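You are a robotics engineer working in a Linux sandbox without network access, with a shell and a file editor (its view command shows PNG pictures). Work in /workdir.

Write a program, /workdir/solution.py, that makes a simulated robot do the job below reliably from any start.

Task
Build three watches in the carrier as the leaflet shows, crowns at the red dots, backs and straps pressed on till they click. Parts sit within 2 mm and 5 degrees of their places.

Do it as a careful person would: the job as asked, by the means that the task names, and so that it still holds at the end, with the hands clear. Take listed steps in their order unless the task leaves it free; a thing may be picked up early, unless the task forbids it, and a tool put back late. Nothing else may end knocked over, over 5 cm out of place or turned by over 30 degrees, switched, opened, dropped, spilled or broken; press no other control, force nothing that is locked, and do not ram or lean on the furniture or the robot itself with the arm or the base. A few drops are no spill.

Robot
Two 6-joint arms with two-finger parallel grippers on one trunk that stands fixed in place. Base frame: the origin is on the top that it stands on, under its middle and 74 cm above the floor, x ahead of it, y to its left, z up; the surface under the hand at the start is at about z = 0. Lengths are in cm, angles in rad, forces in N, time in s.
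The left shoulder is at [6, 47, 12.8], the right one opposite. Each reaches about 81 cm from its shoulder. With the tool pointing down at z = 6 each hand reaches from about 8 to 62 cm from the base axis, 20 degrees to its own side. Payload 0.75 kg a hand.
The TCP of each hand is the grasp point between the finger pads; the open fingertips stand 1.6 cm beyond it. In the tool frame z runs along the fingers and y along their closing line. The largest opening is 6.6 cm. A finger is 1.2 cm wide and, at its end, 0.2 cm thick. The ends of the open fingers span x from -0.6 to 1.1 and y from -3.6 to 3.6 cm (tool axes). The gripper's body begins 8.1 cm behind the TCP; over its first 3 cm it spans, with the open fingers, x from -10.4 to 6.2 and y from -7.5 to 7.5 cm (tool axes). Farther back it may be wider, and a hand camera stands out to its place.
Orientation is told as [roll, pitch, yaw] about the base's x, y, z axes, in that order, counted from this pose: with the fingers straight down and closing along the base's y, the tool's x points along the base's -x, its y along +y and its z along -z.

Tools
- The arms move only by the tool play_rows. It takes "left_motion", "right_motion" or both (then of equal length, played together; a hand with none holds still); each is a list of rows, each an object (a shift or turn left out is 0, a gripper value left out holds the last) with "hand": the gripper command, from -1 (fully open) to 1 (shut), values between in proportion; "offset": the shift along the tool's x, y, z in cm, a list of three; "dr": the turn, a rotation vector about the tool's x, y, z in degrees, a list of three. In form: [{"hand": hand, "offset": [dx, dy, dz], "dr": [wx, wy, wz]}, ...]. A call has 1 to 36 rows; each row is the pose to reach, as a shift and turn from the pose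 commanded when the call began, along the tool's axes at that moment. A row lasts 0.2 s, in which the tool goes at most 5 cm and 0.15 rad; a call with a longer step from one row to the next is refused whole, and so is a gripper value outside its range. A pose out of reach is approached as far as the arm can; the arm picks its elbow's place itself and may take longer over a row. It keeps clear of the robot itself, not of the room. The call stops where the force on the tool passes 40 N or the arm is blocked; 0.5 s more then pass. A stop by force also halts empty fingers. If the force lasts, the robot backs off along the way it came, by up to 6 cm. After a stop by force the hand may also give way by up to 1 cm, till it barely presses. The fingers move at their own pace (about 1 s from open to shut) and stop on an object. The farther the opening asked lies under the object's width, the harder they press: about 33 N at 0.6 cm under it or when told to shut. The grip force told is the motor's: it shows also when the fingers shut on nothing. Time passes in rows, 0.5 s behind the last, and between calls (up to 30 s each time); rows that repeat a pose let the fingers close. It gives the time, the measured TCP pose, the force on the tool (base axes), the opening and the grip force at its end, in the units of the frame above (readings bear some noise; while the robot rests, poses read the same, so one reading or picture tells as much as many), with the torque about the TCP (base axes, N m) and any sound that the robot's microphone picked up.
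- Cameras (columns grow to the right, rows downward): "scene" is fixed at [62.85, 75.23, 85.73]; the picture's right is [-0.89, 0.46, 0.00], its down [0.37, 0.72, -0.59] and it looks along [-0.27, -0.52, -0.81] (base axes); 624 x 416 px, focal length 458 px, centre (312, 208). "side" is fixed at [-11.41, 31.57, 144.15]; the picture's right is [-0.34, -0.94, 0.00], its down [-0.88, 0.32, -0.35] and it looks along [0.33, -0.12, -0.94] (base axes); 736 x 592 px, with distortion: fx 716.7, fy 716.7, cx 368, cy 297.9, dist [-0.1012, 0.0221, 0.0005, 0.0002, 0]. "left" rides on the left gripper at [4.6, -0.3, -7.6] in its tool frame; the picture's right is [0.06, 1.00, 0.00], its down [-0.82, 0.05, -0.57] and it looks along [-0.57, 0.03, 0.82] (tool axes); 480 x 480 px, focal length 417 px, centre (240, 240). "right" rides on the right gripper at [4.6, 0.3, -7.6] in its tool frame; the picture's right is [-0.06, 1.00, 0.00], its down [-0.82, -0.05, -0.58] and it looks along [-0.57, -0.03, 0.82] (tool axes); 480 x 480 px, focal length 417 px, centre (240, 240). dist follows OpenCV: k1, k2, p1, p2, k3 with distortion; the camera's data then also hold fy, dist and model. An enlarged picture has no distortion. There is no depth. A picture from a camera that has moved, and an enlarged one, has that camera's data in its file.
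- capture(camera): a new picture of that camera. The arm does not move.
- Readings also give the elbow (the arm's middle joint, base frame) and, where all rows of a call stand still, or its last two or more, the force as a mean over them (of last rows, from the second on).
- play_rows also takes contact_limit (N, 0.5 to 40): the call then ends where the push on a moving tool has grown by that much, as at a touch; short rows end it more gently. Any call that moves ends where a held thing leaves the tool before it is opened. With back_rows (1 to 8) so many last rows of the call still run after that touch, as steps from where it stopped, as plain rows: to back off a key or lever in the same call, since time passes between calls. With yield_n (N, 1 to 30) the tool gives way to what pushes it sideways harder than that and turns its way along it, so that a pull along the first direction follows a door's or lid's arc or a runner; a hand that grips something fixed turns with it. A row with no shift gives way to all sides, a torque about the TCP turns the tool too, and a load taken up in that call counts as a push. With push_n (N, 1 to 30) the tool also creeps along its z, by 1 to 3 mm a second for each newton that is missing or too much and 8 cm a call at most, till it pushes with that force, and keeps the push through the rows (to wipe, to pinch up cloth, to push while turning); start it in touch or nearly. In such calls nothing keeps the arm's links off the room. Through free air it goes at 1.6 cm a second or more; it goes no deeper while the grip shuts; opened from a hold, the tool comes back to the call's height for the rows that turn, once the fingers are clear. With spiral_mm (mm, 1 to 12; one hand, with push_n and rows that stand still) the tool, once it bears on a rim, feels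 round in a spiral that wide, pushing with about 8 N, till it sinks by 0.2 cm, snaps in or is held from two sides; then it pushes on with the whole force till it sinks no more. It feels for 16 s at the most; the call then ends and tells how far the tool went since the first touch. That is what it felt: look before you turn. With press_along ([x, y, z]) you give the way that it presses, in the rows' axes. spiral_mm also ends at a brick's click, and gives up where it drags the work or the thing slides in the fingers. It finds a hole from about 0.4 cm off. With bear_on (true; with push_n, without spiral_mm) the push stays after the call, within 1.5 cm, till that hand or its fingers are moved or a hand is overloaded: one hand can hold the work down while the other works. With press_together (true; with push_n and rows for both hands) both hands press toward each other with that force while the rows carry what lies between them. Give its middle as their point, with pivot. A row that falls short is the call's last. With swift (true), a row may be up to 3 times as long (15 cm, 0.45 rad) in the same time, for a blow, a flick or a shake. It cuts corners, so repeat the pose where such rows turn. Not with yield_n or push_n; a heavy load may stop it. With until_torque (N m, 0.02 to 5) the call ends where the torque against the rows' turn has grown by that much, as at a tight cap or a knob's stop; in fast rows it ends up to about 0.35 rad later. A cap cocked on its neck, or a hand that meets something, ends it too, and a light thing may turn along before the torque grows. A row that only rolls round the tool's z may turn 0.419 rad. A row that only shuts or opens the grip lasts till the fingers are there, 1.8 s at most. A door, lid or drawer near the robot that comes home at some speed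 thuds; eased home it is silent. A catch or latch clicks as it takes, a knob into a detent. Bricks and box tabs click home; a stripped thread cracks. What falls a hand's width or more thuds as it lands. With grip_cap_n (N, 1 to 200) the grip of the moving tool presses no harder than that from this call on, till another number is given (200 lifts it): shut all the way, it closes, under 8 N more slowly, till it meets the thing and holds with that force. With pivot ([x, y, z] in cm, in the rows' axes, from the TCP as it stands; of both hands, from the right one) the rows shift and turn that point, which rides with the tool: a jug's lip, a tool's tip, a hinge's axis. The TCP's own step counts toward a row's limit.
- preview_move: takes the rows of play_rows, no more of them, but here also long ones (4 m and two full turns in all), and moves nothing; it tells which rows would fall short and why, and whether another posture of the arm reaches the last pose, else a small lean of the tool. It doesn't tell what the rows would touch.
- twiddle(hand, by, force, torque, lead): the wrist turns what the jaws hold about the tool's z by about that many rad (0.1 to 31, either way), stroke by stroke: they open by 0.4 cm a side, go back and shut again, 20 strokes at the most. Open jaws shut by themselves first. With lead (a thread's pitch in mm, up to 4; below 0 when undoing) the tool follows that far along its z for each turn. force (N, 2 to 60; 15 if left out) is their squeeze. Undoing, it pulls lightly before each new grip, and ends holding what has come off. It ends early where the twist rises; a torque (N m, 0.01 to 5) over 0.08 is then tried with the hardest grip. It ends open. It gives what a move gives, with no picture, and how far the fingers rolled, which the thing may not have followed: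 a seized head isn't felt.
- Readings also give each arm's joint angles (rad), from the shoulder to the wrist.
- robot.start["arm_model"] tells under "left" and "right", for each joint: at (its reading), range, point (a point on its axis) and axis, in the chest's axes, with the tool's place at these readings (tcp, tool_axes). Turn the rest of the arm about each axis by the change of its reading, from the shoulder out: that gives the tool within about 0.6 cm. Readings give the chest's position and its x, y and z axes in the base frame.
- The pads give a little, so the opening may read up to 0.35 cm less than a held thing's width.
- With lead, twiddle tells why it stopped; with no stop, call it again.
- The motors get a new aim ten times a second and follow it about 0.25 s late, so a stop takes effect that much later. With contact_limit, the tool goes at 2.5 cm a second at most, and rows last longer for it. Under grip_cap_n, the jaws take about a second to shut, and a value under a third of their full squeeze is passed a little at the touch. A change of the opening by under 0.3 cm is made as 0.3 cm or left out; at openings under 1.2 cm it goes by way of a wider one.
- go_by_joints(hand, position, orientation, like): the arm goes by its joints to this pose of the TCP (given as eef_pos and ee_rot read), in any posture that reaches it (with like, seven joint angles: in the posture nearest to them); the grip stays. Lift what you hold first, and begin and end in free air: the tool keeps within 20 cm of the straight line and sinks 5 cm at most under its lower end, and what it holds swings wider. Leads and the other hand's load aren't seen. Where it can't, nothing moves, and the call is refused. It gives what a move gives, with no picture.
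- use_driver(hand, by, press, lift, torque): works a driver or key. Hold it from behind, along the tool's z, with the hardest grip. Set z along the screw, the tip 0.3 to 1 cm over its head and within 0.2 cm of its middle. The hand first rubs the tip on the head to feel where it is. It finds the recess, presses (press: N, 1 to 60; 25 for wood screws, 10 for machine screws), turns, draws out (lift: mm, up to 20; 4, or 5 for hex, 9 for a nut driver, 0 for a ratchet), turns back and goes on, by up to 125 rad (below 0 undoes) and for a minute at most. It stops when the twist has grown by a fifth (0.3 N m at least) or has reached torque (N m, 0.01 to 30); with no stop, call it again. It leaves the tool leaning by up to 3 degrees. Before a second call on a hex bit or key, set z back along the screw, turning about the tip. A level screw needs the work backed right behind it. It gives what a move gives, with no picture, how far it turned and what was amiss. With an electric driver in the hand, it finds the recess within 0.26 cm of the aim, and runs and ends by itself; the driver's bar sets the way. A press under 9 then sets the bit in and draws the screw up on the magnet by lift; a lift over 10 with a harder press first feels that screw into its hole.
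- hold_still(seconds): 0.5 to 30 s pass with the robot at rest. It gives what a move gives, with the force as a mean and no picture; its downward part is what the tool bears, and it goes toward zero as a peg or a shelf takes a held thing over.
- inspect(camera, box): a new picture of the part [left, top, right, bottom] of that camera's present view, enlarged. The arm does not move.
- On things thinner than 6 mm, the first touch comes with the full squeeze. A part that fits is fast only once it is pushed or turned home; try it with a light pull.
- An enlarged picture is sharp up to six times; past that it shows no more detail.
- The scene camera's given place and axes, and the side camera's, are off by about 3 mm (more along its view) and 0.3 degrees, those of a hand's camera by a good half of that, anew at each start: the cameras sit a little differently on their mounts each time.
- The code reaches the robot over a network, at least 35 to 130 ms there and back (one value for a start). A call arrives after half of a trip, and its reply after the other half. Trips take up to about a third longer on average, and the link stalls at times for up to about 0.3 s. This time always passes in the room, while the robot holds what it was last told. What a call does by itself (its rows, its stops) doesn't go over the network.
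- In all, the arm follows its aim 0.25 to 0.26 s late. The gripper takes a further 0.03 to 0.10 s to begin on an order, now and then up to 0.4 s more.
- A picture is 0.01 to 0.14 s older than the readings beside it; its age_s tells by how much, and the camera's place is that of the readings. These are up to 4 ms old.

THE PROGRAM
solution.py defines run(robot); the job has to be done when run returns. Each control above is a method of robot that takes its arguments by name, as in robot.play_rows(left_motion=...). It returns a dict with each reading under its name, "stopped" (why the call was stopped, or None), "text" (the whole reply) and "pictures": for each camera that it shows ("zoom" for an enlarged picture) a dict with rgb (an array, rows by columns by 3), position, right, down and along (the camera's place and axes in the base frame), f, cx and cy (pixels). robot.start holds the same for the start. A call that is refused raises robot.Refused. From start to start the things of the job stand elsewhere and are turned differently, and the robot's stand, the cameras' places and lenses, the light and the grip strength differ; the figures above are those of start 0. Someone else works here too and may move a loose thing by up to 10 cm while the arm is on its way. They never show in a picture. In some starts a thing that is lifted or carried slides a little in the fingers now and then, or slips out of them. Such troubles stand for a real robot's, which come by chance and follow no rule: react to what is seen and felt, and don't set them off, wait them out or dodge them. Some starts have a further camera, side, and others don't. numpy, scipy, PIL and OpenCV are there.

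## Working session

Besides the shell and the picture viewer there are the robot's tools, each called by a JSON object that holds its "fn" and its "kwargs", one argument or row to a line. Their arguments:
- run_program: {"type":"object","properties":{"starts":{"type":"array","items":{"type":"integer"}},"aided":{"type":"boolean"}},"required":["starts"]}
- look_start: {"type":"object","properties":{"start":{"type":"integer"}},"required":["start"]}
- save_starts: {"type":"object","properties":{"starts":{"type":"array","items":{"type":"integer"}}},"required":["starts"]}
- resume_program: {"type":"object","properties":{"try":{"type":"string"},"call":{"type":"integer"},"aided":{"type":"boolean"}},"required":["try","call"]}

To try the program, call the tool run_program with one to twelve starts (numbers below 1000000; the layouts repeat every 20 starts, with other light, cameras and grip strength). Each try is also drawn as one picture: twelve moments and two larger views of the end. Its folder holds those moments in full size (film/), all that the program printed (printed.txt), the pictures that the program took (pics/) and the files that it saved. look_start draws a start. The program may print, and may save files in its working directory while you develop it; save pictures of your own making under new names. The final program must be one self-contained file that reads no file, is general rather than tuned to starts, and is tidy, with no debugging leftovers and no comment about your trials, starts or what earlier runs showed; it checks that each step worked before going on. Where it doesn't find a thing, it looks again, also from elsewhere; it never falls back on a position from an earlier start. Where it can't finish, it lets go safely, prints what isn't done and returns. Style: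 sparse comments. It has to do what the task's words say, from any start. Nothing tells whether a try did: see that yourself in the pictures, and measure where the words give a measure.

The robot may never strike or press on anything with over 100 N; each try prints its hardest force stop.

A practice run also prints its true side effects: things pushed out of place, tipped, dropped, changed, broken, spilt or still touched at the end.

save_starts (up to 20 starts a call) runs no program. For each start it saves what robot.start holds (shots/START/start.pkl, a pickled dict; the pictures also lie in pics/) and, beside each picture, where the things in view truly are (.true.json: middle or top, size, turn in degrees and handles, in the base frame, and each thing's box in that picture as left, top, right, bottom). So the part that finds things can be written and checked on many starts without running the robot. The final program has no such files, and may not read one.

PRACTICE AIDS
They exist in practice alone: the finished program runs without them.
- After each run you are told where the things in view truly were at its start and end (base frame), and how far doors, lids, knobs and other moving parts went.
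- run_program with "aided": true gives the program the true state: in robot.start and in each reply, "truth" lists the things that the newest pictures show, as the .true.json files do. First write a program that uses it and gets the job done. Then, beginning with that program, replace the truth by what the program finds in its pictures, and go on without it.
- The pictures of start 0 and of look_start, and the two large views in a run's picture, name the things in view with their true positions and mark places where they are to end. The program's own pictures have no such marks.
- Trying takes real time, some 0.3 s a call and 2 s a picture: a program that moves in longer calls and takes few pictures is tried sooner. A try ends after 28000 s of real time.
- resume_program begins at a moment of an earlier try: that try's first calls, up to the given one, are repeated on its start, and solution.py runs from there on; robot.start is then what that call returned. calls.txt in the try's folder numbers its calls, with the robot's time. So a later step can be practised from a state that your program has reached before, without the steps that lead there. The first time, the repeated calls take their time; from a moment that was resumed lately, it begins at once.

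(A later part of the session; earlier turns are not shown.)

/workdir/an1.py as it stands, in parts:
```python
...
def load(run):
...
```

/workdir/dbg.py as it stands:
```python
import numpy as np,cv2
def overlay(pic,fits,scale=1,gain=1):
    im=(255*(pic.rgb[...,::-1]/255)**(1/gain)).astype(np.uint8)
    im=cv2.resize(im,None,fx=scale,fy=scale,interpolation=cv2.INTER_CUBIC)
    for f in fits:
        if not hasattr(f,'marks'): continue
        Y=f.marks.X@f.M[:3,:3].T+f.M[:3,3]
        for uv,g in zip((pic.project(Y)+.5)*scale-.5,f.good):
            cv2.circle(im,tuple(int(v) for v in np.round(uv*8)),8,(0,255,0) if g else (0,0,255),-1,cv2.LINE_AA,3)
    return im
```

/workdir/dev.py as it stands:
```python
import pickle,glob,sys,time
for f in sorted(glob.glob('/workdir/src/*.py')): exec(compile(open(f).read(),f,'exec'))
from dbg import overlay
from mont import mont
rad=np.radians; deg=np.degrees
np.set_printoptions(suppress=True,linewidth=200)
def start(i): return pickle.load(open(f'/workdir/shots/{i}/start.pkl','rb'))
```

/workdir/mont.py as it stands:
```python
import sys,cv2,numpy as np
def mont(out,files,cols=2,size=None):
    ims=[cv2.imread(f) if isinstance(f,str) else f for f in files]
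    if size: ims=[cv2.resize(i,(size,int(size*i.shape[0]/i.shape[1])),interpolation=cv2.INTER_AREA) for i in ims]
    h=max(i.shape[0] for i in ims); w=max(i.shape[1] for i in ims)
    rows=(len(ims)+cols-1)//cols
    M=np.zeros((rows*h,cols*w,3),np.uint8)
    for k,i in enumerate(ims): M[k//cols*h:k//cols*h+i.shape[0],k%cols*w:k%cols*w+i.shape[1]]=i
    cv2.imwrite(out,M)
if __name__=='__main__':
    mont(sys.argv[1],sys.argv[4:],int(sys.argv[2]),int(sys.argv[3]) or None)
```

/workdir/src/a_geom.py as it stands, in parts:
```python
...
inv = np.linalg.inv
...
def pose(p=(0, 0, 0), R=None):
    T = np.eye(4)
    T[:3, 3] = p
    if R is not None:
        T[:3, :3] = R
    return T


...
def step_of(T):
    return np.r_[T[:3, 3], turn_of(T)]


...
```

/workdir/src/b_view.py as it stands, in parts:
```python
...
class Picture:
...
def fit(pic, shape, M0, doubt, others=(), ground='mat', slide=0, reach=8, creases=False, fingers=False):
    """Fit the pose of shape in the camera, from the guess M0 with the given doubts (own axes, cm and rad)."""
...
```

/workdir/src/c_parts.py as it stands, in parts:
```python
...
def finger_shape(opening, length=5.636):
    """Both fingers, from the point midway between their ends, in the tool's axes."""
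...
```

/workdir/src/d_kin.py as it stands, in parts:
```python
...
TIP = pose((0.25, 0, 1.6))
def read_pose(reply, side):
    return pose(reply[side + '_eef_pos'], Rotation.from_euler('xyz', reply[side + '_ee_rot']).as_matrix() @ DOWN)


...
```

{"fn": "run_program", "kwargs": {
  "starts": [20],
  "aided": true
}}

```text
start 20: the program ran to its end; ended at 57 s after 26 calls; force stops 0; side effects: none; picture: runs/019_start20/film.png
truly, at the start (base frame, cm): black watch case middle [32.7, 29.3, 0.5], turned -119.0 degrees; framed main board middle [49.9, 45.0, 1.5], turned -85.0 degrees; silver watch cell middle [42.3, 44.3, 1.5], turned -85.0 degrees; white watch case middle [37.7, 59.0, 0.5], turned 56.0 degrees; framed main board middle [50.6, 37.5, 1.5], turned -85.0 degrees; silver watch cell middle [43.0, 36.8, 1.5], turned -85.0 degrees; pink watch case middle [30.7, 43.9, 0.5], turned 101.0 degrees; framed main board middle [51.3, 30.1, 1.5], turned -85.0 degrees; silver watch cell middle [43.7, 29.4, 1.5], turned -85.0 degrees; black back cover middle [19.3, -26.0, 1.6], turned -111.0 degrees; black buckle strap middle [31.0, -29.7, 1.4], turned -111.0 degrees; black holed strap middle [30.6, -34.5, 1.3], turned -111.0 degrees; white back cover middle [24.6, -12.0, 1.6], turned -111.0 degrees; white buckle strap middle [37.4, -12.5, 1.4], turned -111.0 degrees; white holed strap middle [37.1, -17.3, 1.3], turned -111.0 degrees; pink back cover middle [22.0, -19.0, 1.6], turned -111.0 degrees
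truly, at the end (base frame, cm): black watch case middle [32.7, 29.3, 0.5], turned -119.0 degrees; framed main board middle [49.9, 45.0, 1.5], turned -85.0 degrees; silver watch cell middle [42.3, 44.3, 1.5], turned -85.0 degrees; white watch case middle [37.7, 59.0, 0.5], turned 56.0 degrees; framed main board middle [50.6, 37.5, 1.5], turned -85.0 degrees; silver watch cell middle [43.0, 36.8, 1.5], turned -85.0 degrees; pink watch case middle [30.7, 43.9, 0.5], turned 101.0 degrees; framed main board middle [51.3, 30.1, 1.5], turned -85.0 degrees; silver watch cell middle [43.7, 29.4, 1.5], turned -85.0 degrees; black back cover middle [19.3, -26.0, 1.6], turned -111.0 degrees; black buckle strap middle [31.0, -29.7, 1.4], turned -111.0 degrees; black holed strap middle [30.6, -34.5, 1.3], turned -111.0 degrees; white back cover middle [24.6, -12.0, 1.6], turned -111.0 degrees; white buckle strap middle [37.4, -12.5, 1.4], turned -111.0 degrees; white holed strap middle [37.1, -17.3, 1.3], turned -111.0 degrees; pink back cover middle [22.0, -19.0, 1.6], turned -111.0 degrees
left [[-0.17, -0.22, 0.28], [-0.15, -0.16, 0.28], [-0.17, -0.21, 0.28], [-0.18, -0.17, 0.29]]
right [[0.08, 0.07, 0.21], [0.06, -0.02, 0.2], [0.06, 0.0, 0.21]]
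real 28.01713466644287
```

{"fn": "run_program", "kwargs": {
  "starts": [21,23,27,29,31,33,38],
  "aided": true
}}

```text
start 21: the program ran to its end; ended at 56 s after 26 calls; force stops 0; side effects: none; picture: runs/020_start21/film.png
truly, at the start (base frame, cm): black watch case middle [30.3, 15.5, 0.5], turned 62.0 degrees; framed main board middle [50.1, 25.1, 1.5], turned -90.0 degrees; silver watch cell middle [42.5, 25.0, 1.5], turned -90.0 degrees; white watch case middle [20.7, 20.2, 0.5], turned -115.0 degrees; framed main board middle [50.2, 17.6, 1.5], turned -90.0 degrees; silver watch cell middle [42.6, 17.5, 1.5], turned -90.0 degrees; pink watch case middle [18.3, 32.7, 0.5], turned -53.0 degrees; framed main board middle [50.2, 10.1, 1.5], turned -90.0 degrees; silver watch cell middle [42.6, 10.0, 1.5], turned -90.0 degrees; black back cover middle [27.0, -50.2, 1.6], turned -100.0 degrees; black buckle strap middle [39.1, -51.8, 1.4], turned -100.0 degrees; black holed strap middle [39.6, -56.5, 1.3], turned -100.0 degrees; white back cover middle [29.6, -35.4, 1.6], turned -100.0 degrees; white buckle strap middle [42.4, -33.7, 1.4], turned -100.0 degrees; white holed strap middle [42.9, -38.4, 1.3], turned -100.0 degrees; pink back cover middle [28.3, -42.8, 1.6], turned -100.0 degrees
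truly, at the end (base frame, cm): black watch case middle [30.3, 15.5, 0.5], turned 62.0 degrees; framed main board middle [50.1, 25.1, 1.5], turned -90.0 degrees; silver watch cell middle [42.5, 25.0, 1.5], turned -90.0 degrees; white watch case middle [20.7, 20.2, 0.5], turned -115.0 degrees; framed main board middle [50.2, 17.6, 1.5], turned -90.0 degrees; silver watch cell middle [42.6, 17.5, 1.5], turned -90.0 degrees; pink watch case middle [18.3, 32.7, 0.5], turned -53.0 degrees; framed main board middle [50.2, 10.1, 1.5], turned -90.0 degrees; silver watch cell middle [42.6, 10.0, 1.5], turned -90.0 degrees; black back cover middle [27.0, -50.2, 1.6], turned -100.0 degrees; black buckle strap middle [39.1, -51.8, 1.4], turned -100.0 degrees; black holed strap middle [39.6, -56.5, 1.3], turned -100.0 degrees; white back cover middle [29.6, -35.4, 1.6], turned -100.0 degrees; white buckle strap middle [42.4, -33.7, 1.4], turned -100.0 degrees; white holed strap middle [42.9, -38.4, 1.3], turned -100.0 degrees; pink back cover middle [28.3, -42.8, 1.6], turned -100.0 degrees
left [[0.16, -0.07, -0.25], [0.16, -0.03, -0.2], [0.2, -0.06, -0.18], [0.16, -0.06, -0.18]]
right [[0.23, 0.08, -0.02], [0.24, 0.12, -0.0], [0.22, 0.1, -0.05]]
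real 27.417322635650635

start 23: the program ran to its end; ended at 55 s after 26 calls; force stops 0; side effects: none; picture: runs/020_start23/film.png
truly, at the start (base frame, cm): black watch case middle [40.0, 39.2, 0.5], turned 13.0 degrees; framed main board middle [48.2, 24.4, 1.5], turned -84.0 degrees; silver watch cell middle [40.6, 23.7, 1.5], turned -84.0 degrees; white watch case middle [15.8, -4.9, 0.5], turned 157.0 degrees; framed main board middle [48.9, 16.9, 1.5], turned -84.0 degrees; silver watch cell middle [41.3, 16.2, 1.5], turned -84.0 degrees; pink watch case middle [15.6, 24.0, 0.5], turned -62.0 degrees; framed main board middle [49.6, 9.5, 1.5], turned -84.0 degrees; silver watch cell middle [42.0, 8.7, 1.5], turned -84.0 degrees; black back cover middle [23.5, -46.9, 1.6], turned -112.0 degrees; black buckle strap middle [35.1, -50.9, 1.4], turned -112.0 degrees; black holed strap middle [34.6, -55.7, 1.3], turned -112.0 degrees; white back cover middle [29.0, -33.0, 1.6], turned -112.0 degrees; white buckle strap middle [41.8, -33.8, 1.4], turned -112.0 degrees; white holed strap middle [41.4, -38.5, 1.3], turned -112.0 degrees; pink back cover middle [26.2, -40.0, 1.6], turned -112.0 degrees
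truly, at the end (base frame, cm): black watch case middle [40.0, 39.2, 0.5], turned 13.0 degrees; framed main board middle [48.2, 24.4, 1.5], turned -84.0 degrees; silver watch cell middle [40.6, 23.7, 1.5], turned -84.0 degrees; white watch case middle [15.8, -4.9, 0.5], turned 157.0 degrees; framed main board middle [48.9, 16.9, 1.5], turned -84.0 degrees; silver watch cell middle [41.3, 16.2, 1.5], turned -84.0 degrees; pink watch case middle [15.6, 24.0, 0.5], turned -62.0 degrees; framed main board middle [49.6, 9.5, 1.5], turned -84.0 degrees; silver watch cell middle [42.0, 8.7, 1.5], turned -84.0 degrees; black back cover middle [23.5, -46.9, 1.6], turned -112.0 degrees; black buckle strap middle [35.1, -50.9, 1.4], turned -112.0 degrees; black holed strap middle [34.6, -55.7, 1.3], turned -112.0 degrees; white back cover middle [29.0, -33.0, 1.6], turned -112.0 degrees; white buckle strap middle [41.8, -33.8, 1.4], turned -112.0 degrees; white holed strap middle [41.4, -38.5, 1.3], turned -112.0 degrees; pink back cover middle [26.2, -40.0, 1.6], turned -112.0 degrees
left [[0.08, -0.21, -0.06], [0.07, -0.19, -0.1], [0.07, -0.2, -0.06], [0.07, -0.2, -0.06]]
right [[0.22, 0.04, 0.15], [0.2, 0.05, 0.15], [0.18, 0.04, 0.15]]
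real 28.00017523765564

start 27: the program ran to its end; ended at 55 s after 26 calls; force stops 0; side effects: none; picture: runs/020_start27/film.png
truly, at the start (base frame, cm): black watch case middle [9.7, 30.1, 0.5], turned -82.0 degrees; framed main board middle [39.6, 51.5, 1.5], turned -90.0 degrees; silver watch cell middle [32.0, 51.6, 1.5], turned -90.0 degrees; white watch case middle [19.9, 38.5, 0.5], turned -42.0 degrees; framed main board middle [39.5, 44.0, 1.5], turned -90.0 degrees; silver watch cell middle [31.9, 44.1, 1.5], turned -90.0 degrees; pink watch case middle [56.1, 32.2, 0.5], turned -54.0 degrees; framed main board middle [39.5, 36.5, 1.5], turned -90.0 degrees; silver watch cell middle [31.9, 36.6, 1.5], turned -90.0 degrees; black back cover middle [21.3, -27.1, 1.6], turned -95.0 degrees; black buckle strap middle [33.5, -27.6, 1.4], turned -95.0 degrees; black holed strap middle [34.4, -32.3, 1.3], turned -95.0 degrees; white back cover middle [22.6, -12.2, 1.6], turned -95.0 degrees; white buckle strap middle [35.2, -9.3, 1.4], turned -95.0 degrees; white holed strap middle [36.1, -14.0, 1.3], turned -95.0 degrees; pink back cover middle [22.0, -19.7, 1.6], turned -95.0 degrees
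truly, at the end (base frame, cm): black watch case middle [9.7, 30.1, 0.5], turned -82.0 degrees; framed main board middle [39.6, 51.5, 1.5], turned -90.0 degrees; silver watch cell middle [32.0, 51.6, 1.5], turned -90.0 degrees; white watch case middle [19.9, 38.5, 0.5], turned -42.0 degrees; framed main board middle [39.5, 44.0, 1.5], turned -90.0 degrees; silver watch cell middle [31.9, 44.1, 1.5], turned -90.0 degrees; pink watch case middle [56.1, 32.2, 0.5], turned -54.0 degrees; framed main board middle [39.5, 36.5, 1.5], turned -90.0 degrees; silver watch cell middle [31.9, 36.6, 1.5], turned -90.0 degrees; black back cover middle [21.3, -27.1, 1.6], turned -95.0 degrees; black buckle strap middle [33.5, -27.6, 1.4], turned -95.0 degrees; black holed strap middle [34.4, -32.3, 1.3], turned -95.0 degrees; white back cover middle [22.6, -12.2, 1.6], turned -95.0 degrees; white buckle strap middle [35.2, -9.3, 1.4], turned -95.0 degrees; white holed strap middle [36.1, -14.0, 1.3], turned -95.0 degrees; pink back cover middle [22.0, -19.7, 1.6], turned -95.0 degrees
left [[-0.15, -0.28, -0.1], [-0.14, -0.27, -0.1], [-0.15, -0.25, -0.1], [-0.14, -0.25, -0.06]]
right [[0.21, -0.04, 0.16], [0.22, -0.07, 0.19], [0.22, -0.08, 0.23]]
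real 28.075107097625732

start 29: the program ran to its end; ended at 56 s after 26 calls; force stops 0; side effects: none; picture: runs/020_start29/film.png
truly, at the start (base frame, cm): black watch case middle [60.2, 34.6, 0.5], turned 127.0 degrees; framed main board middle [49.7, 35.5, 1.5], turned -95.0 degrees; silver watch cell middle [42.1, 36.2, 1.5], turned -95.0 degrees; white watch case middle [43.6, 46.4, 0.5], turned -19.0 degrees; framed main board middle [49.1, 28.1, 1.5], turned -95.0 degrees; silver watch cell middle [41.5, 28.7, 1.5], turned -95.0 degrees; pink watch case middle [29.0, 41.1, 0.5], turned -128.0 degrees; framed main board middle [48.5, 20.6, 1.5], turned -95.0 degrees; silver watch cell middle [41.0, 21.2, 1.5], turned -95.0 degrees; black back cover middle [23.8, -38.9, 1.6], turned -115.0 degrees; black buckle strap middle [35.2, -43.5, 1.4], turned -115.0 degrees; black holed strap middle [34.5, -48.2, 1.3], turned -115.0 degrees; white back cover middle [30.1, -25.3, 1.6], turned -115.0 degrees; white buckle strap middle [42.9, -26.8, 1.4], turned -115.0 degrees; white holed strap middle [42.2, -31.5, 1.3], turned -115.0 degrees; pink back cover middle [27.0, -32.1, 1.6], turned -115.0 degrees
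truly, at the end (base frame, cm): black watch case middle [60.2, 34.6, 0.5], turned 127.0 degrees; framed main board middle [49.7, 35.5, 1.5], turned -95.0 degrees; silver watch cell middle [42.1, 36.2, 1.5], turned -95.0 degrees; white watch case middle [43.6, 46.4, 0.5], turned -19.0 degrees; framed main board middle [49.1, 28.1, 1.5], turned -95.0 degrees; silver watch cell middle [41.5, 28.7, 1.5], turned -95.0 degrees; pink watch case middle [29.0, 41.1, 0.5], turned -128.0 degrees; framed main board middle [48.5, 20.6, 1.5], turned -95.0 degrees; silver watch cell middle [41.0, 21.2, 1.5], turned -95.0 degrees; black back cover middle [23.8, -38.9, 1.6], turned -115.0 degrees; black buckle strap middle [35.2, -43.5, 1.4], turned -115.0 degrees; black holed strap middle [34.5, -48.2, 1.3], turned -115.0 degrees; white back cover middle [30.1, -25.3, 1.6], turned -115.0 degrees; white buckle strap middle [42.9, -26.8, 1.4], turned -115.0 degrees; white holed strap middle [42.2, -31.5, 1.3], turned -115.0 degrees; pink back cover middle [27.0, -32.1, 1.6], turned -115.0 degrees
left [[0.1, -0.31, -0.4], [0.11, -0.32, -0.37], [0.12, -0.28, -0.38], [0.09, -0.28, -0.36]]
right [[0.02, 0.08, 0.16], [0.03, 0.09, 0.17], [-0.0, 0.06, 0.11]]
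real 27.30521011352539

start 31: the program ran to its end; ended at 57 s after 26 calls; force stops 0; side effects: none; picture: runs/020_start31/film.png
truly, at the start (base frame, cm): black watch case middle [7.8, 21.6, 0.5], turned -19.0 degrees; framed main board middle [38.5, 36.3, 1.5], turned -92.0 degrees; silver watch cell middle [30.9, 36.6, 1.5], turned -92.0 degrees; white watch case middle [17.4, 19.7, 0.5], turned -46.0 degrees; framed main board middle [38.2, 28.8, 1.5], turned -92.0 degrees; silver watch cell middle [30.6, 29.1, 1.5], turned -92.0 degrees; pink watch case middle [35.4, 48.0, 0.5], turned 146.0 degrees; framed main board middle [37.9, 21.4, 1.5], turned -92.0 degrees; silver watch cell middle [30.3, 21.7, 1.5], turned -92.0 degrees; black back cover middle [21.6, -40.8, 1.6], turned -74.0 degrees; black buckle strap middle [33.2, -36.8, 1.4], turned -74.0 degrees; black holed strap middle [35.7, -40.9, 1.3], turned -74.0 degrees; white back cover middle [17.5, -26.3, 1.6], turned -74.0 degrees; white buckle strap middle [28.2, -19.1, 1.4], turned -74.0 degrees; white holed strap middle [30.7, -23.2, 1.3], turned -74.0 degrees; pink back cover middle [19.5, -33.5, 1.6], turned -74.0 degrees
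truly, at the end (base frame, cm): black watch case middle [7.8, 21.6, 0.5], turned -19.0 degrees; framed main board middle [38.5, 36.3, 1.5], turned -92.0 degrees; silver watch cell middle [30.9, 36.6, 1.5], turned -92.0 degrees; white watch case middle [17.4, 19.7, 0.5], turned -46.0 degrees; framed main board middle [38.2, 28.8, 1.5], turned -92.0 degrees; silver watch cell middle [30.6, 29.1, 1.5], turned -92.0 degrees; pink watch case middle [35.4, 48.0, 0.5], turned 146.0 degrees; framed main board middle [37.9, 21.4, 1.5], turned -92.0 degrees; silver watch cell middle [30.3, 21.7, 1.5], turned -92.0 degrees; black back cover middle [21.6, -40.8, 1.6], turned -74.0 degrees; black buckle strap middle [33.2, -36.8, 1.4], turned -74.0 degrees; black holed strap middle [35.7, -40.9, 1.3], turned -74.0 degrees; white back cover middle [17.5, -26.3, 1.6], turned -74.0 degrees; white buckle strap middle [28.2, -19.1, 1.4], turned -74.0 degrees; white holed strap middle [30.7, -23.2, 1.3], turned -74.0 degrees; pink back cover middle [19.5, -33.5, 1.6], turned -74.0 degrees
left [[-0.18, -0.05, 0.34], [-0.33, -0.01, -0.06], [-0.26, 0.03, 0.49], [-0.32, -0.0, -0.08]]
right [[-0.01, 0.12, -0.04], [0.01, 0.11, -0.02], [0.04, 0.13, -0.01]]
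real 28.327425479888916

start 33: the program ran to its end; ended at 55 s after 26 calls; force stops 0; side effects: none; picture: runs/020_start33/film.png
truly, at the start (base frame, cm): black watch case middle [36.2, 40.3, 0.5], turned 70.0 degrees; framed main board middle [47.9, 24.3, 1.5], turned -97.0 degrees; silver watch cell middle [40.4, 25.2, 1.5], turned -97.0 degrees; white watch case middle [13.7, -2.9, 0.5], turned -13.0 degrees; framed main board middle [47.0, 16.9, 1.5], turned -97.0 degrees; silver watch cell middle [39.4, 17.8, 1.5], turned -97.0 degrees; pink watch case middle [21.6, 31.4, 0.5], turned 132.0 degrees; framed main board middle [46.1, 9.4, 1.5], turned -97.0 degrees; silver watch cell middle [38.5, 10.4, 1.5], turned -97.0 degrees; black back cover middle [25.5, -49.1, 1.6], turned -108.0 degrees; black buckle strap middle [37.3, -52.2, 1.4], turned -108.0 degrees; black holed strap middle [37.2, -57.0, 1.3], turned -108.0 degrees; white back cover middle [30.1, -34.8, 1.6], turned -108.0 degrees; white buckle strap middle [43.0, -34.7, 1.4], turned -108.0 degrees; white holed strap middle [42.8, -39.5, 1.3], turned -108.0 degrees; pink back cover middle [27.8, -41.9, 1.6], turned -108.0 degrees
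truly, at the end (base frame, cm): black watch case middle [36.2, 40.3, 0.5], turned 70.0 degrees; framed main board middle [47.9, 24.3, 1.5], turned -97.0 degrees; silver watch cell middle [40.4, 25.2, 1.5], turned -97.0 degrees; white watch case middle [13.7, -2.9, 0.5], turned -13.0 degrees; framed main board middle [47.0, 16.9, 1.5], turned -97.0 degrees; silver watch cell middle [39.4, 17.8, 1.5], turned -97.0 degrees; pink watch case middle [21.6, 31.4, 0.5], turned 132.0 degrees; framed main board middle [46.1, 9.4, 1.5], turned -97.0 degrees; silver watch cell middle [38.5, 10.4, 1.5], turned -97.0 degrees; black back cover middle [25.5, -49.1, 1.6], turned -108.0 degrees; black buckle strap middle [37.3, -52.2, 1.4], turned -108.0 degrees; black holed strap middle [37.2, -57.0, 1.3], turned -108.0 degrees; white back cover middle [30.1, -34.8, 1.6], turned -108.0 degrees; white buckle strap middle [43.0, -34.7, 1.4], turned -108.0 degrees; white holed strap middle [42.8, -39.5, 1.3], turned -108.0 degrees; pink back cover middle [27.8, -41.9, 1.6], turned -108.0 degrees
left [[0.04, -0.13, -0.11], [0.07, -0.15, -0.1], [0.06, -0.14, -0.11], [0.06, -0.12, -0.12]]
right [[0.14, -0.05, 0.27], [0.15, -0.06, 0.28], [0.16, -0.06, 0.24]]
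real 26.970282554626465

start 38: the program ran to its end; ended at 57 s after 26 calls; force stops 0; side effects: none; picture: runs/020_start38/film.png
truly, at the start (base frame, cm): black watch case middle [13.1, 31.1, 0.5], turned -150.0 degrees; framed main board middle [45.3, 36.3, 1.5], turned -97.0 degrees; silver watch cell middle [37.7, 37.2, 1.5], turned -97.0 degrees; white watch case middle [57.4, 37.3, 0.5], turned 138.0 degrees; framed main board middle [44.4, 28.9, 1.5], turned -97.0 degrees; silver watch cell middle [36.8, 29.8, 1.5], turned -97.0 degrees; pink watch case middle [16.5, 10.6, 0.5], turned -52.0 degrees; framed main board middle [43.5, 21.4, 1.5], turned -97.0 degrees; silver watch cell middle [35.9, 22.3, 1.5], turned -97.0 degrees; black back cover middle [25.7, -37.2, 1.6], turned -110.0 degrees; black buckle strap middle [37.4, -40.8, 1.4], turned -110.0 degrees; black holed strap middle [37.0, -45.6, 1.3], turned -110.0 degrees; white back cover middle [30.9, -23.1, 1.6], turned -110.0 degrees; white buckle strap middle [43.7, -23.6, 1.4], turned -110.0 degrees; white holed strap middle [43.4, -28.4, 1.3], turned -110.0 degrees; pink back cover middle [28.3, -30.1, 1.6], turned -110.0 degrees
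truly, at the end (base frame, cm): black watch case middle [13.1, 31.1, 0.5], turned -150.0 degrees; framed main board middle [45.3, 36.3, 1.5], turned -97.0 degrees; white watch case middle [57.4, 37.3, 0.5], turned 138.0 degrees; framed main board middle [44.4, 28.9, 1.5], turned -97.0 degrees; silver watch cell middle [36.8, 29.8, 1.5], turned -97.0 degrees; pink watch case middle [16.5, 10.6, 0.5], turned -52.0 degrees; framed main board middle [43.5, 21.4, 1.5], turned -97.0 degrees; silver watch cell middle [35.9, 22.3, 1.5], turned -97.0 degrees; black back cover middle [25.7, -37.2, 1.6], turned -110.0 degrees; black buckle strap middle [37.4, -40.8, 1.4], turned -110.0 degrees; black holed strap middle [37.0, -45.6, 1.3], turned -110.0 degrees; white back cover middle [30.9, -23.1, 1.6], turned -110.0 degrees; white buckle strap middle [43.7, -23.6, 1.4], turned -110.0 degrees; white holed strap middle [43.4, -28.4, 1.3], turned -110.0 degrees; pink back cover middle [28.3, -30.1, 1.6], turned -110.0 degrees; pink buckle strap middle [40.5, -32.2, 1.4], turned -110.0 degrees
left [[0.16, -0.09, -0.13], [0.17, -0.14, -0.15], [0.12, -0.13, -0.14], [0.14, -0.13, -0.15]]
right [[0.11, 0.07, 0.06], [0.12, 0.08, 0.03], [0.15, 0.04, 0.05]]
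real 29.09268832206726
```

```bash
cd /workdir && python - <<'E'
from dev import *
L=pickle.load(open('runs/019_start20/log.pkl','rb'))
mont('v/a.png',[d['rgb'][::-1,::-1,::-1].copy() for s,d in L],4,400)
E
```

```text
(no output)
```

View /workdir/v/a.png

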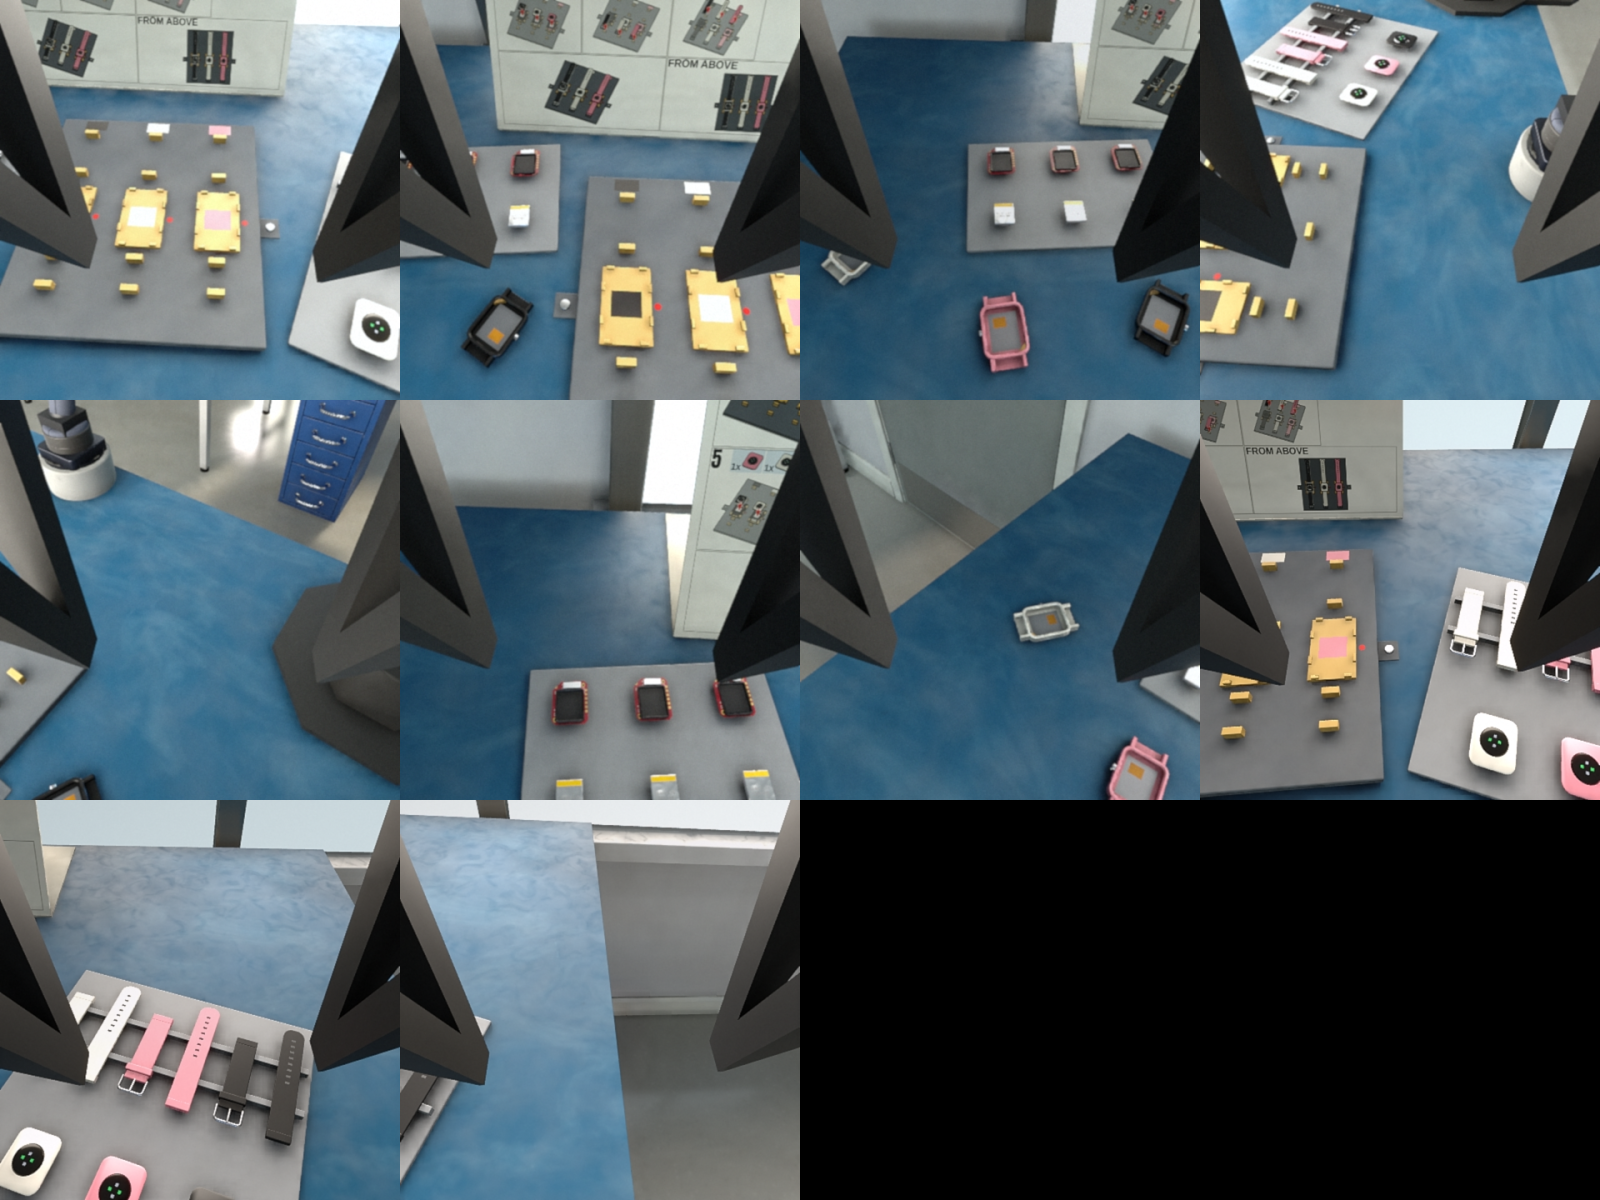

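```bash
cd /workdir && cat >> dev.py <<'E'
def repic(d):
    p=Picture.__new__(Picture); p.__dict__.update(d); p.rgb=p.rgb.astype(np.float32); p.cache={}; p.fingers=(finger_shape(d['opening'],8),d['mount']); return p
def survey(n):
    return [(s,repic(d)) for s,d in pickle.load(open(glob.glob(f'/workdir/runs/0[12][90]_start{n}/log.pkl')[0],'rb'))]
SURV=[20,21,23,27,29,31,33,38]
E
python - <<'E'
from dev import *
ims=[]
for s,p in survey(31)[:4]:
    st=start(11); M0=p.mount
    f=fit(p,finger_shape(p.opening),M0,[.3]*3+[.003]*3,slide=25,reach=11,fingers=True)
    print(np.round(step_of(inv(M0)@f.M),2),f.share,f.count,f.error)
    ims.append(overlay(p,[f],1,1.5)[::-1,::-1])
p=survey(20)[8][1]; ims.append(cv2.resize(p.rgb[::-1,::-1,::-1][220:420,100:300].astype(np.uint8),(480,480),interpolation=cv2.INTER_CUBIC))
p=survey(21)[9][1]; ims.append(p.rgb[::-1,::-1,::-1].astype(np.uint8))
mont('v/a.png',ims,3)
E
ls runs/00[4568]*/pics | head -150 | tr '\n' ' '
```

```text
[-0.05  0.05  0.15  0.    0.    0.  ] 0.91875 147 0.16877773396168905
[-0.04  0.04  0.19  0.    0.    0.  ] 0.85625 137 0.2836349847630406
[0.01 0.02 0.35 0.   0.   0.  ] 0.95625 153 0.2183032787642692
[-0.    0.04  0.15 -0.    0.    0.  ] 0.91875 147 0.15648985164012807
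runs/004_start0/pics: 000_left.json 000_left.png 000_right.json 000_right.png 000_scene.json 000_scene.png 000_side.json 000_side.png 004_side.json 004_side.png 005_scene.json 005_scene.png 006_zoom.json 006_zoom.png 007_zoom.json 007_zoom.png 008_zoom.json 008_zoom.png 009_zoom.json 009_zoom.png 010_zoom.json 010_zoom.png 011_zoom.json 011_zoom.png 012_zoom.json 012_zoom.png 013_zoom.json 013_zoom.png 015_left.json 015_left.png 016_zoom.json 016_zoom.png 018_left.json 018_left.png 020_zoom.json 020_zoom.png 022_left.json 022_left.png 023_zoom.json 023_zoom.png 025_left.json 025_left.png 026_zoom.json 026_zoom.png 029_left.json 029_left.png 030_zoom.json 030_zoom.png 032_left.json 032_left.png 033_zoom.json 033_zoom.png 035_left.json 035_left.png 036_zoom.json 036_zoom.png 039_left.json 039_left.png 040_zoom.json 040_zoom.png 042_left.json 042_left.png 043_zoom.json 043_zoom.png 045_left.json 045_left.png 046_zoom.json 046_zoom.png 049_left.json 049_left.png 050_zoom.json 050_zoom.png 052_right.json 052_right.png 053_zoom.json 053_zoom.png 055_right.json 055_right.png 056_zoom.json 056_zoom.png 059_right.json 059_right.png 060_zoom.json 060_zoom.png 062_right.json 062_right.png 063_zoom.json 063_zoom.png  runs/005_start0/pics: 000_left.json 000_left.png 000_right.json 000_right.png 000_scene.json 000_scene.png 000_side.json 000_side.png 006_left.json 006_left.png 009_left.json 009_left.png 011_left.json 011_left.png 013_left.json 013_left.png 014_zoom.json 014_zoom.png 017_zoom.json 017_zoom.png 018_zoom.json 018_zoom.png 022_left.json 022_left.png 023_zoom.json 023_zoom.png 028_left.json 028_left.png 029_zoom.json 029_zoom.png 034_left.json 034_left.png 035_zoom.json 035_zoom.png 040_left.json 040_left.png 041_zoom.json 041_zoom.png 045_left.json 045_left.png 046_zoom.json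 046_zoom.png 052_left.json 052_left.png 053_zoom.json 053_zoom.png 058_left.json 058_left.png 059_zoom.json 059_zoom.png 063_left.json 063_left.png 064_zoom.json 064_zoom.png 069_left.json 069_left.png 070_zoom.json 070_zoom.png 075_left.json 
```

View /workdir/v/a.png

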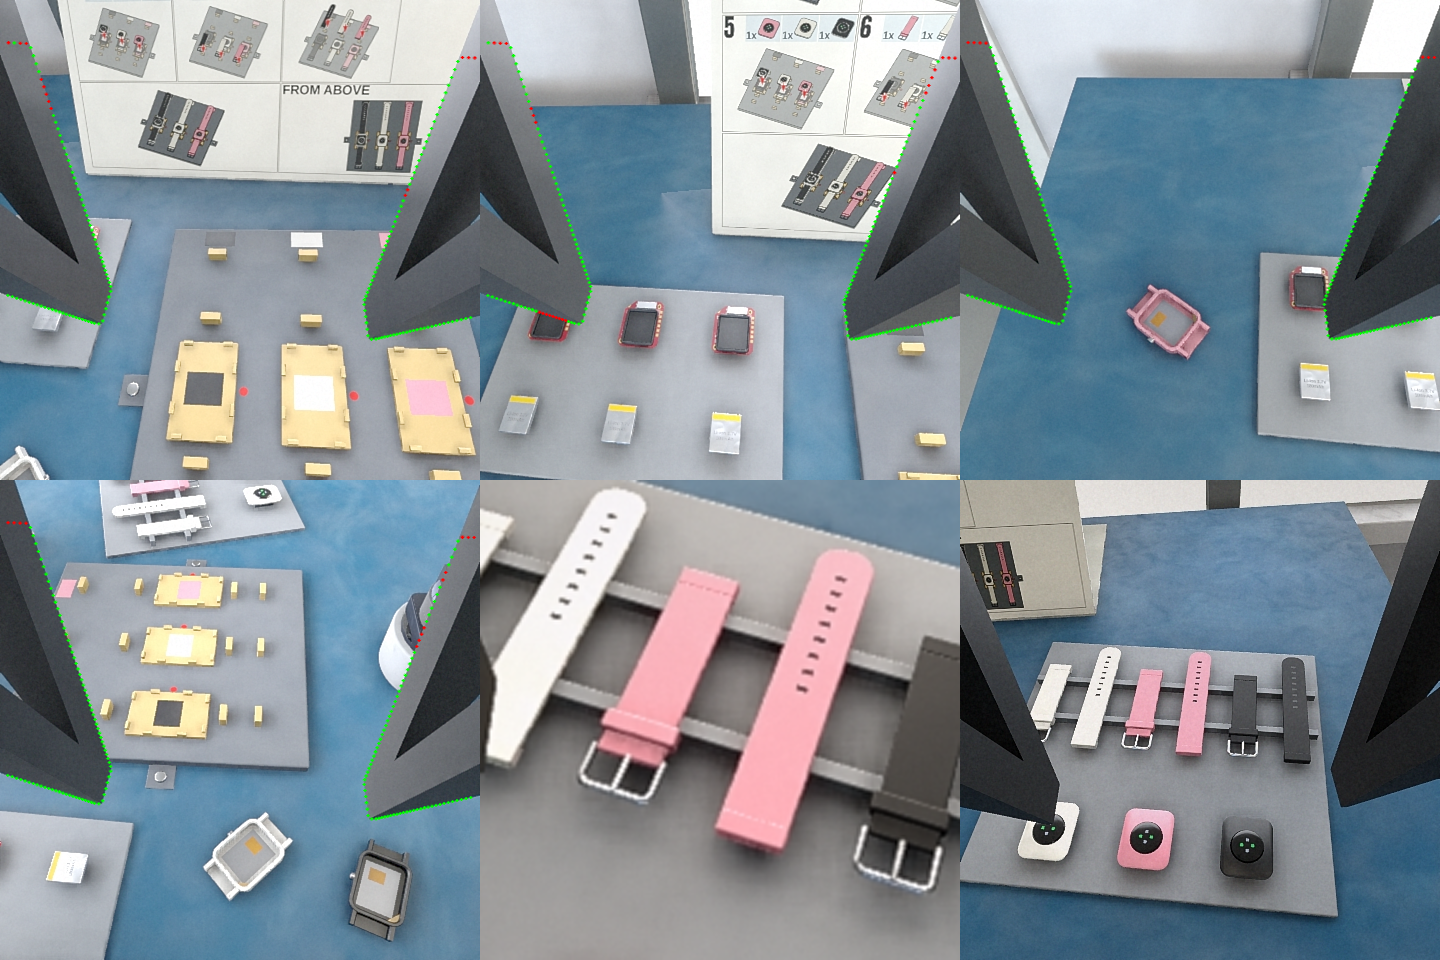

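```bash
cd /workdir && python - <<'E'
from dev import *
for n in SURV:
  st=start(n-20)
  for side in('left','right'):
    told=inv(Picture(st['pictures'][side]).told)@read_pose(st,side)@TIP
    o=[]
    for s,p in survey(n):
        if s!=side: continue
        fs=[fit(p,finger_shape(6.6),told@pose((0,0,z)),[.3]*3+[.003]*3,slide=25,reach=16,fingers=True) for z in(-.25,.25)]
        f=max(fs,key=lambda f:f.count)
        o.append(f"{p.opening:.2f} {np.round(step_of(inv(told)@f.M)[:3],2)} {f.share:.2f}")
    print(n,side,' | '.join(o))
E
```

```text
20 left 6.61 [-0.16 -0.2   0.29] 0.91 | 6.61 [-0.15 -0.2   0.29] 0.85 | 6.61 [-0.15 -0.2   0.28] 0.84 | 6.61 [-0.15 -0.2   0.28] 0.89 | 6.61 [-0.16 -0.2   0.27] 0.66 | 6.61 [-0.15 -0.21  0.28] 0.87 | 6.61 [-0.16 -0.2   0.29] 0.95
20 right 6.61 [ 0.1  -0.01  0.21] 0.94 | 6.61 [ 0.1  -0.01  0.21] 0.94 | 6.61 [ 0.1  -0.    0.22] 0.98
21 left 6.59 [ 0.13 -0.06 -0.16] 0.87 | 6.59 [ 0.13 -0.06 -0.16] 0.97 | 6.59 [ 0.13 -0.06 -0.16] 1.00 | 6.59 [ 0.13 -0.05 -0.16] 0.91 | 6.59 [ 0.13 -0.05 -0.16] 0.87 | 6.59 [ 0.13 -0.06 -0.16] 0.98 | 6.59 [ 0.13 -0.05 -0.16] 0.99
21 right 6.59 [ 0.19  0.1  -0.02] 0.98 | 6.59 [ 0.19  0.1  -0.02] 0.96 | 6.59 [ 0.19  0.1  -0.03] 0.91
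23 left 6.60 [ 0.08 -0.22 -0.08] 0.88 | 6.60 [ 0.09 -0.21 -0.11] 0.79 | 6.60 [ 0.08 -0.22 -0.08] 0.98 | 6.60 [ 0.08 -0.22 -0.09] 0.87 | 6.60 [ 0.07 -0.22 -0.09] 0.80 | 6.60 [ 0.08 -0.22 -0.07] 0.98 | 6.60 [ 0.08 -0.22 -0.07] 0.97
23 right 6.60 [0.2  0.03 0.15] 0.90 | 6.60 [0.2  0.03 0.15] 0.93 | 6.60 [0.19 0.03 0.15] 0.94
27 left 6.60 [-0.13 -0.29 -0.08] 0.92 | 6.60 [-0.13 -0.29 -0.08] 0.95 | 6.60 [-0.13 -0.29 -0.09] 0.85 | 6.60 [-0.13 -0.28 -0.09] 0.89 | 6.60 [-0.14 -0.28 -0.09] 0.70 | 6.60 [-0.13 -0.29 -0.09] 0.82 | 6.60 [-0.13 -0.29 -0.07] 0.96
27 right 6.60 [ 0.22 -0.11  0.21] 0.91 | 6.60 [ 0.22 -0.11  0.21] 0.90 | 6.60 [ 0.22 -0.11  0.23] 0.98
29 left 6.60 [ 0.08 -0.29 -0.37] 0.94 | 6.60 [ 0.08 -0.29 -0.37] 0.95 | 6.60 [ 0.08 -0.29 -0.37] 0.97 | 6.60 [ 0.08 -0.29 -0.37] 0.90 | 6.60 [ 0.07 -0.3  -0.39] 0.81 | 6.60 [ 0.08 -0.29 -0.37] 0.98 | 6.60 [ 0.07 -0.29 -0.37] 1.00
29 right 6.60 [-0.02  0.07  0.16] 0.94 | 6.60 [-0.02  0.07  0.16] 0.97 | 6.60 [-0.02  0.07  0.16] 0.95
31 left 6.60 [-0.24  0.02  0.52] 0.92 | 6.60 [-0.23  0.02  0.52] 0.85 | 6.60 [-0.23  0.02  0.51] 0.96 | 6.60 [-0.23  0.02  0.51] 0.91 | 6.60 [-0.24  0.03  0.53] 0.70 | 6.60 [-0.23  0.02  0.51] 0.96 | 6.60 [-0.23  0.02  0.51] 0.95
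31 right 6.60 [ 0.02  0.14 -0.01] 0.92 | 6.60 [ 0.02  0.14 -0.  ] 0.88 | 6.60 [ 0.02  0.14 -0.  ] 0.91
33 left 6.59 [ 0.06 -0.1  -0.1 ] 0.98 | 6.59 [ 0.06 -0.1  -0.1 ] 0.98 | 6.59 [ 0.06 -0.1  -0.09] 0.99 | 6.59 [ 0.05 -0.09 -0.1 ] 0.92 | 6.59 [ 0.06 -0.09 -0.1 ] 0.69 | 6.59 [ 0.06 -0.1  -0.09] 0.98 | 6.59 [ 0.06 -0.09 -0.1 ] 0.99
33 right 6.59 [ 0.17 -0.04  0.29] 0.96 | 6.59 [ 0.17 -0.04  0.29] 0.95 | 6.59 [ 0.17 -0.04  0.29] 0.96
38 left 6.60 [ 0.14 -0.16 -0.14] 0.85 | 6.60 [ 0.14 -0.16 -0.15] 0.99 | 6.60 [ 0.14 -0.16 -0.15] 1.00 | 6.60 [ 0.14 -0.16 -0.15] 0.92 | 6.60 [ 0.13 -0.16 -0.15] 0.67 | 6.60 [ 0.14 -0.16 -0.15] 0.99 | 6.60 [ 0.14 -0.15 -0.14] 0.99
38 right 6.60 [0.11 0.05 0.05] 0.94 | 6.60 [0.11 0.05 0.05] 0.93 | 6.60 [0.11 0.05 0.05] 0.95
```

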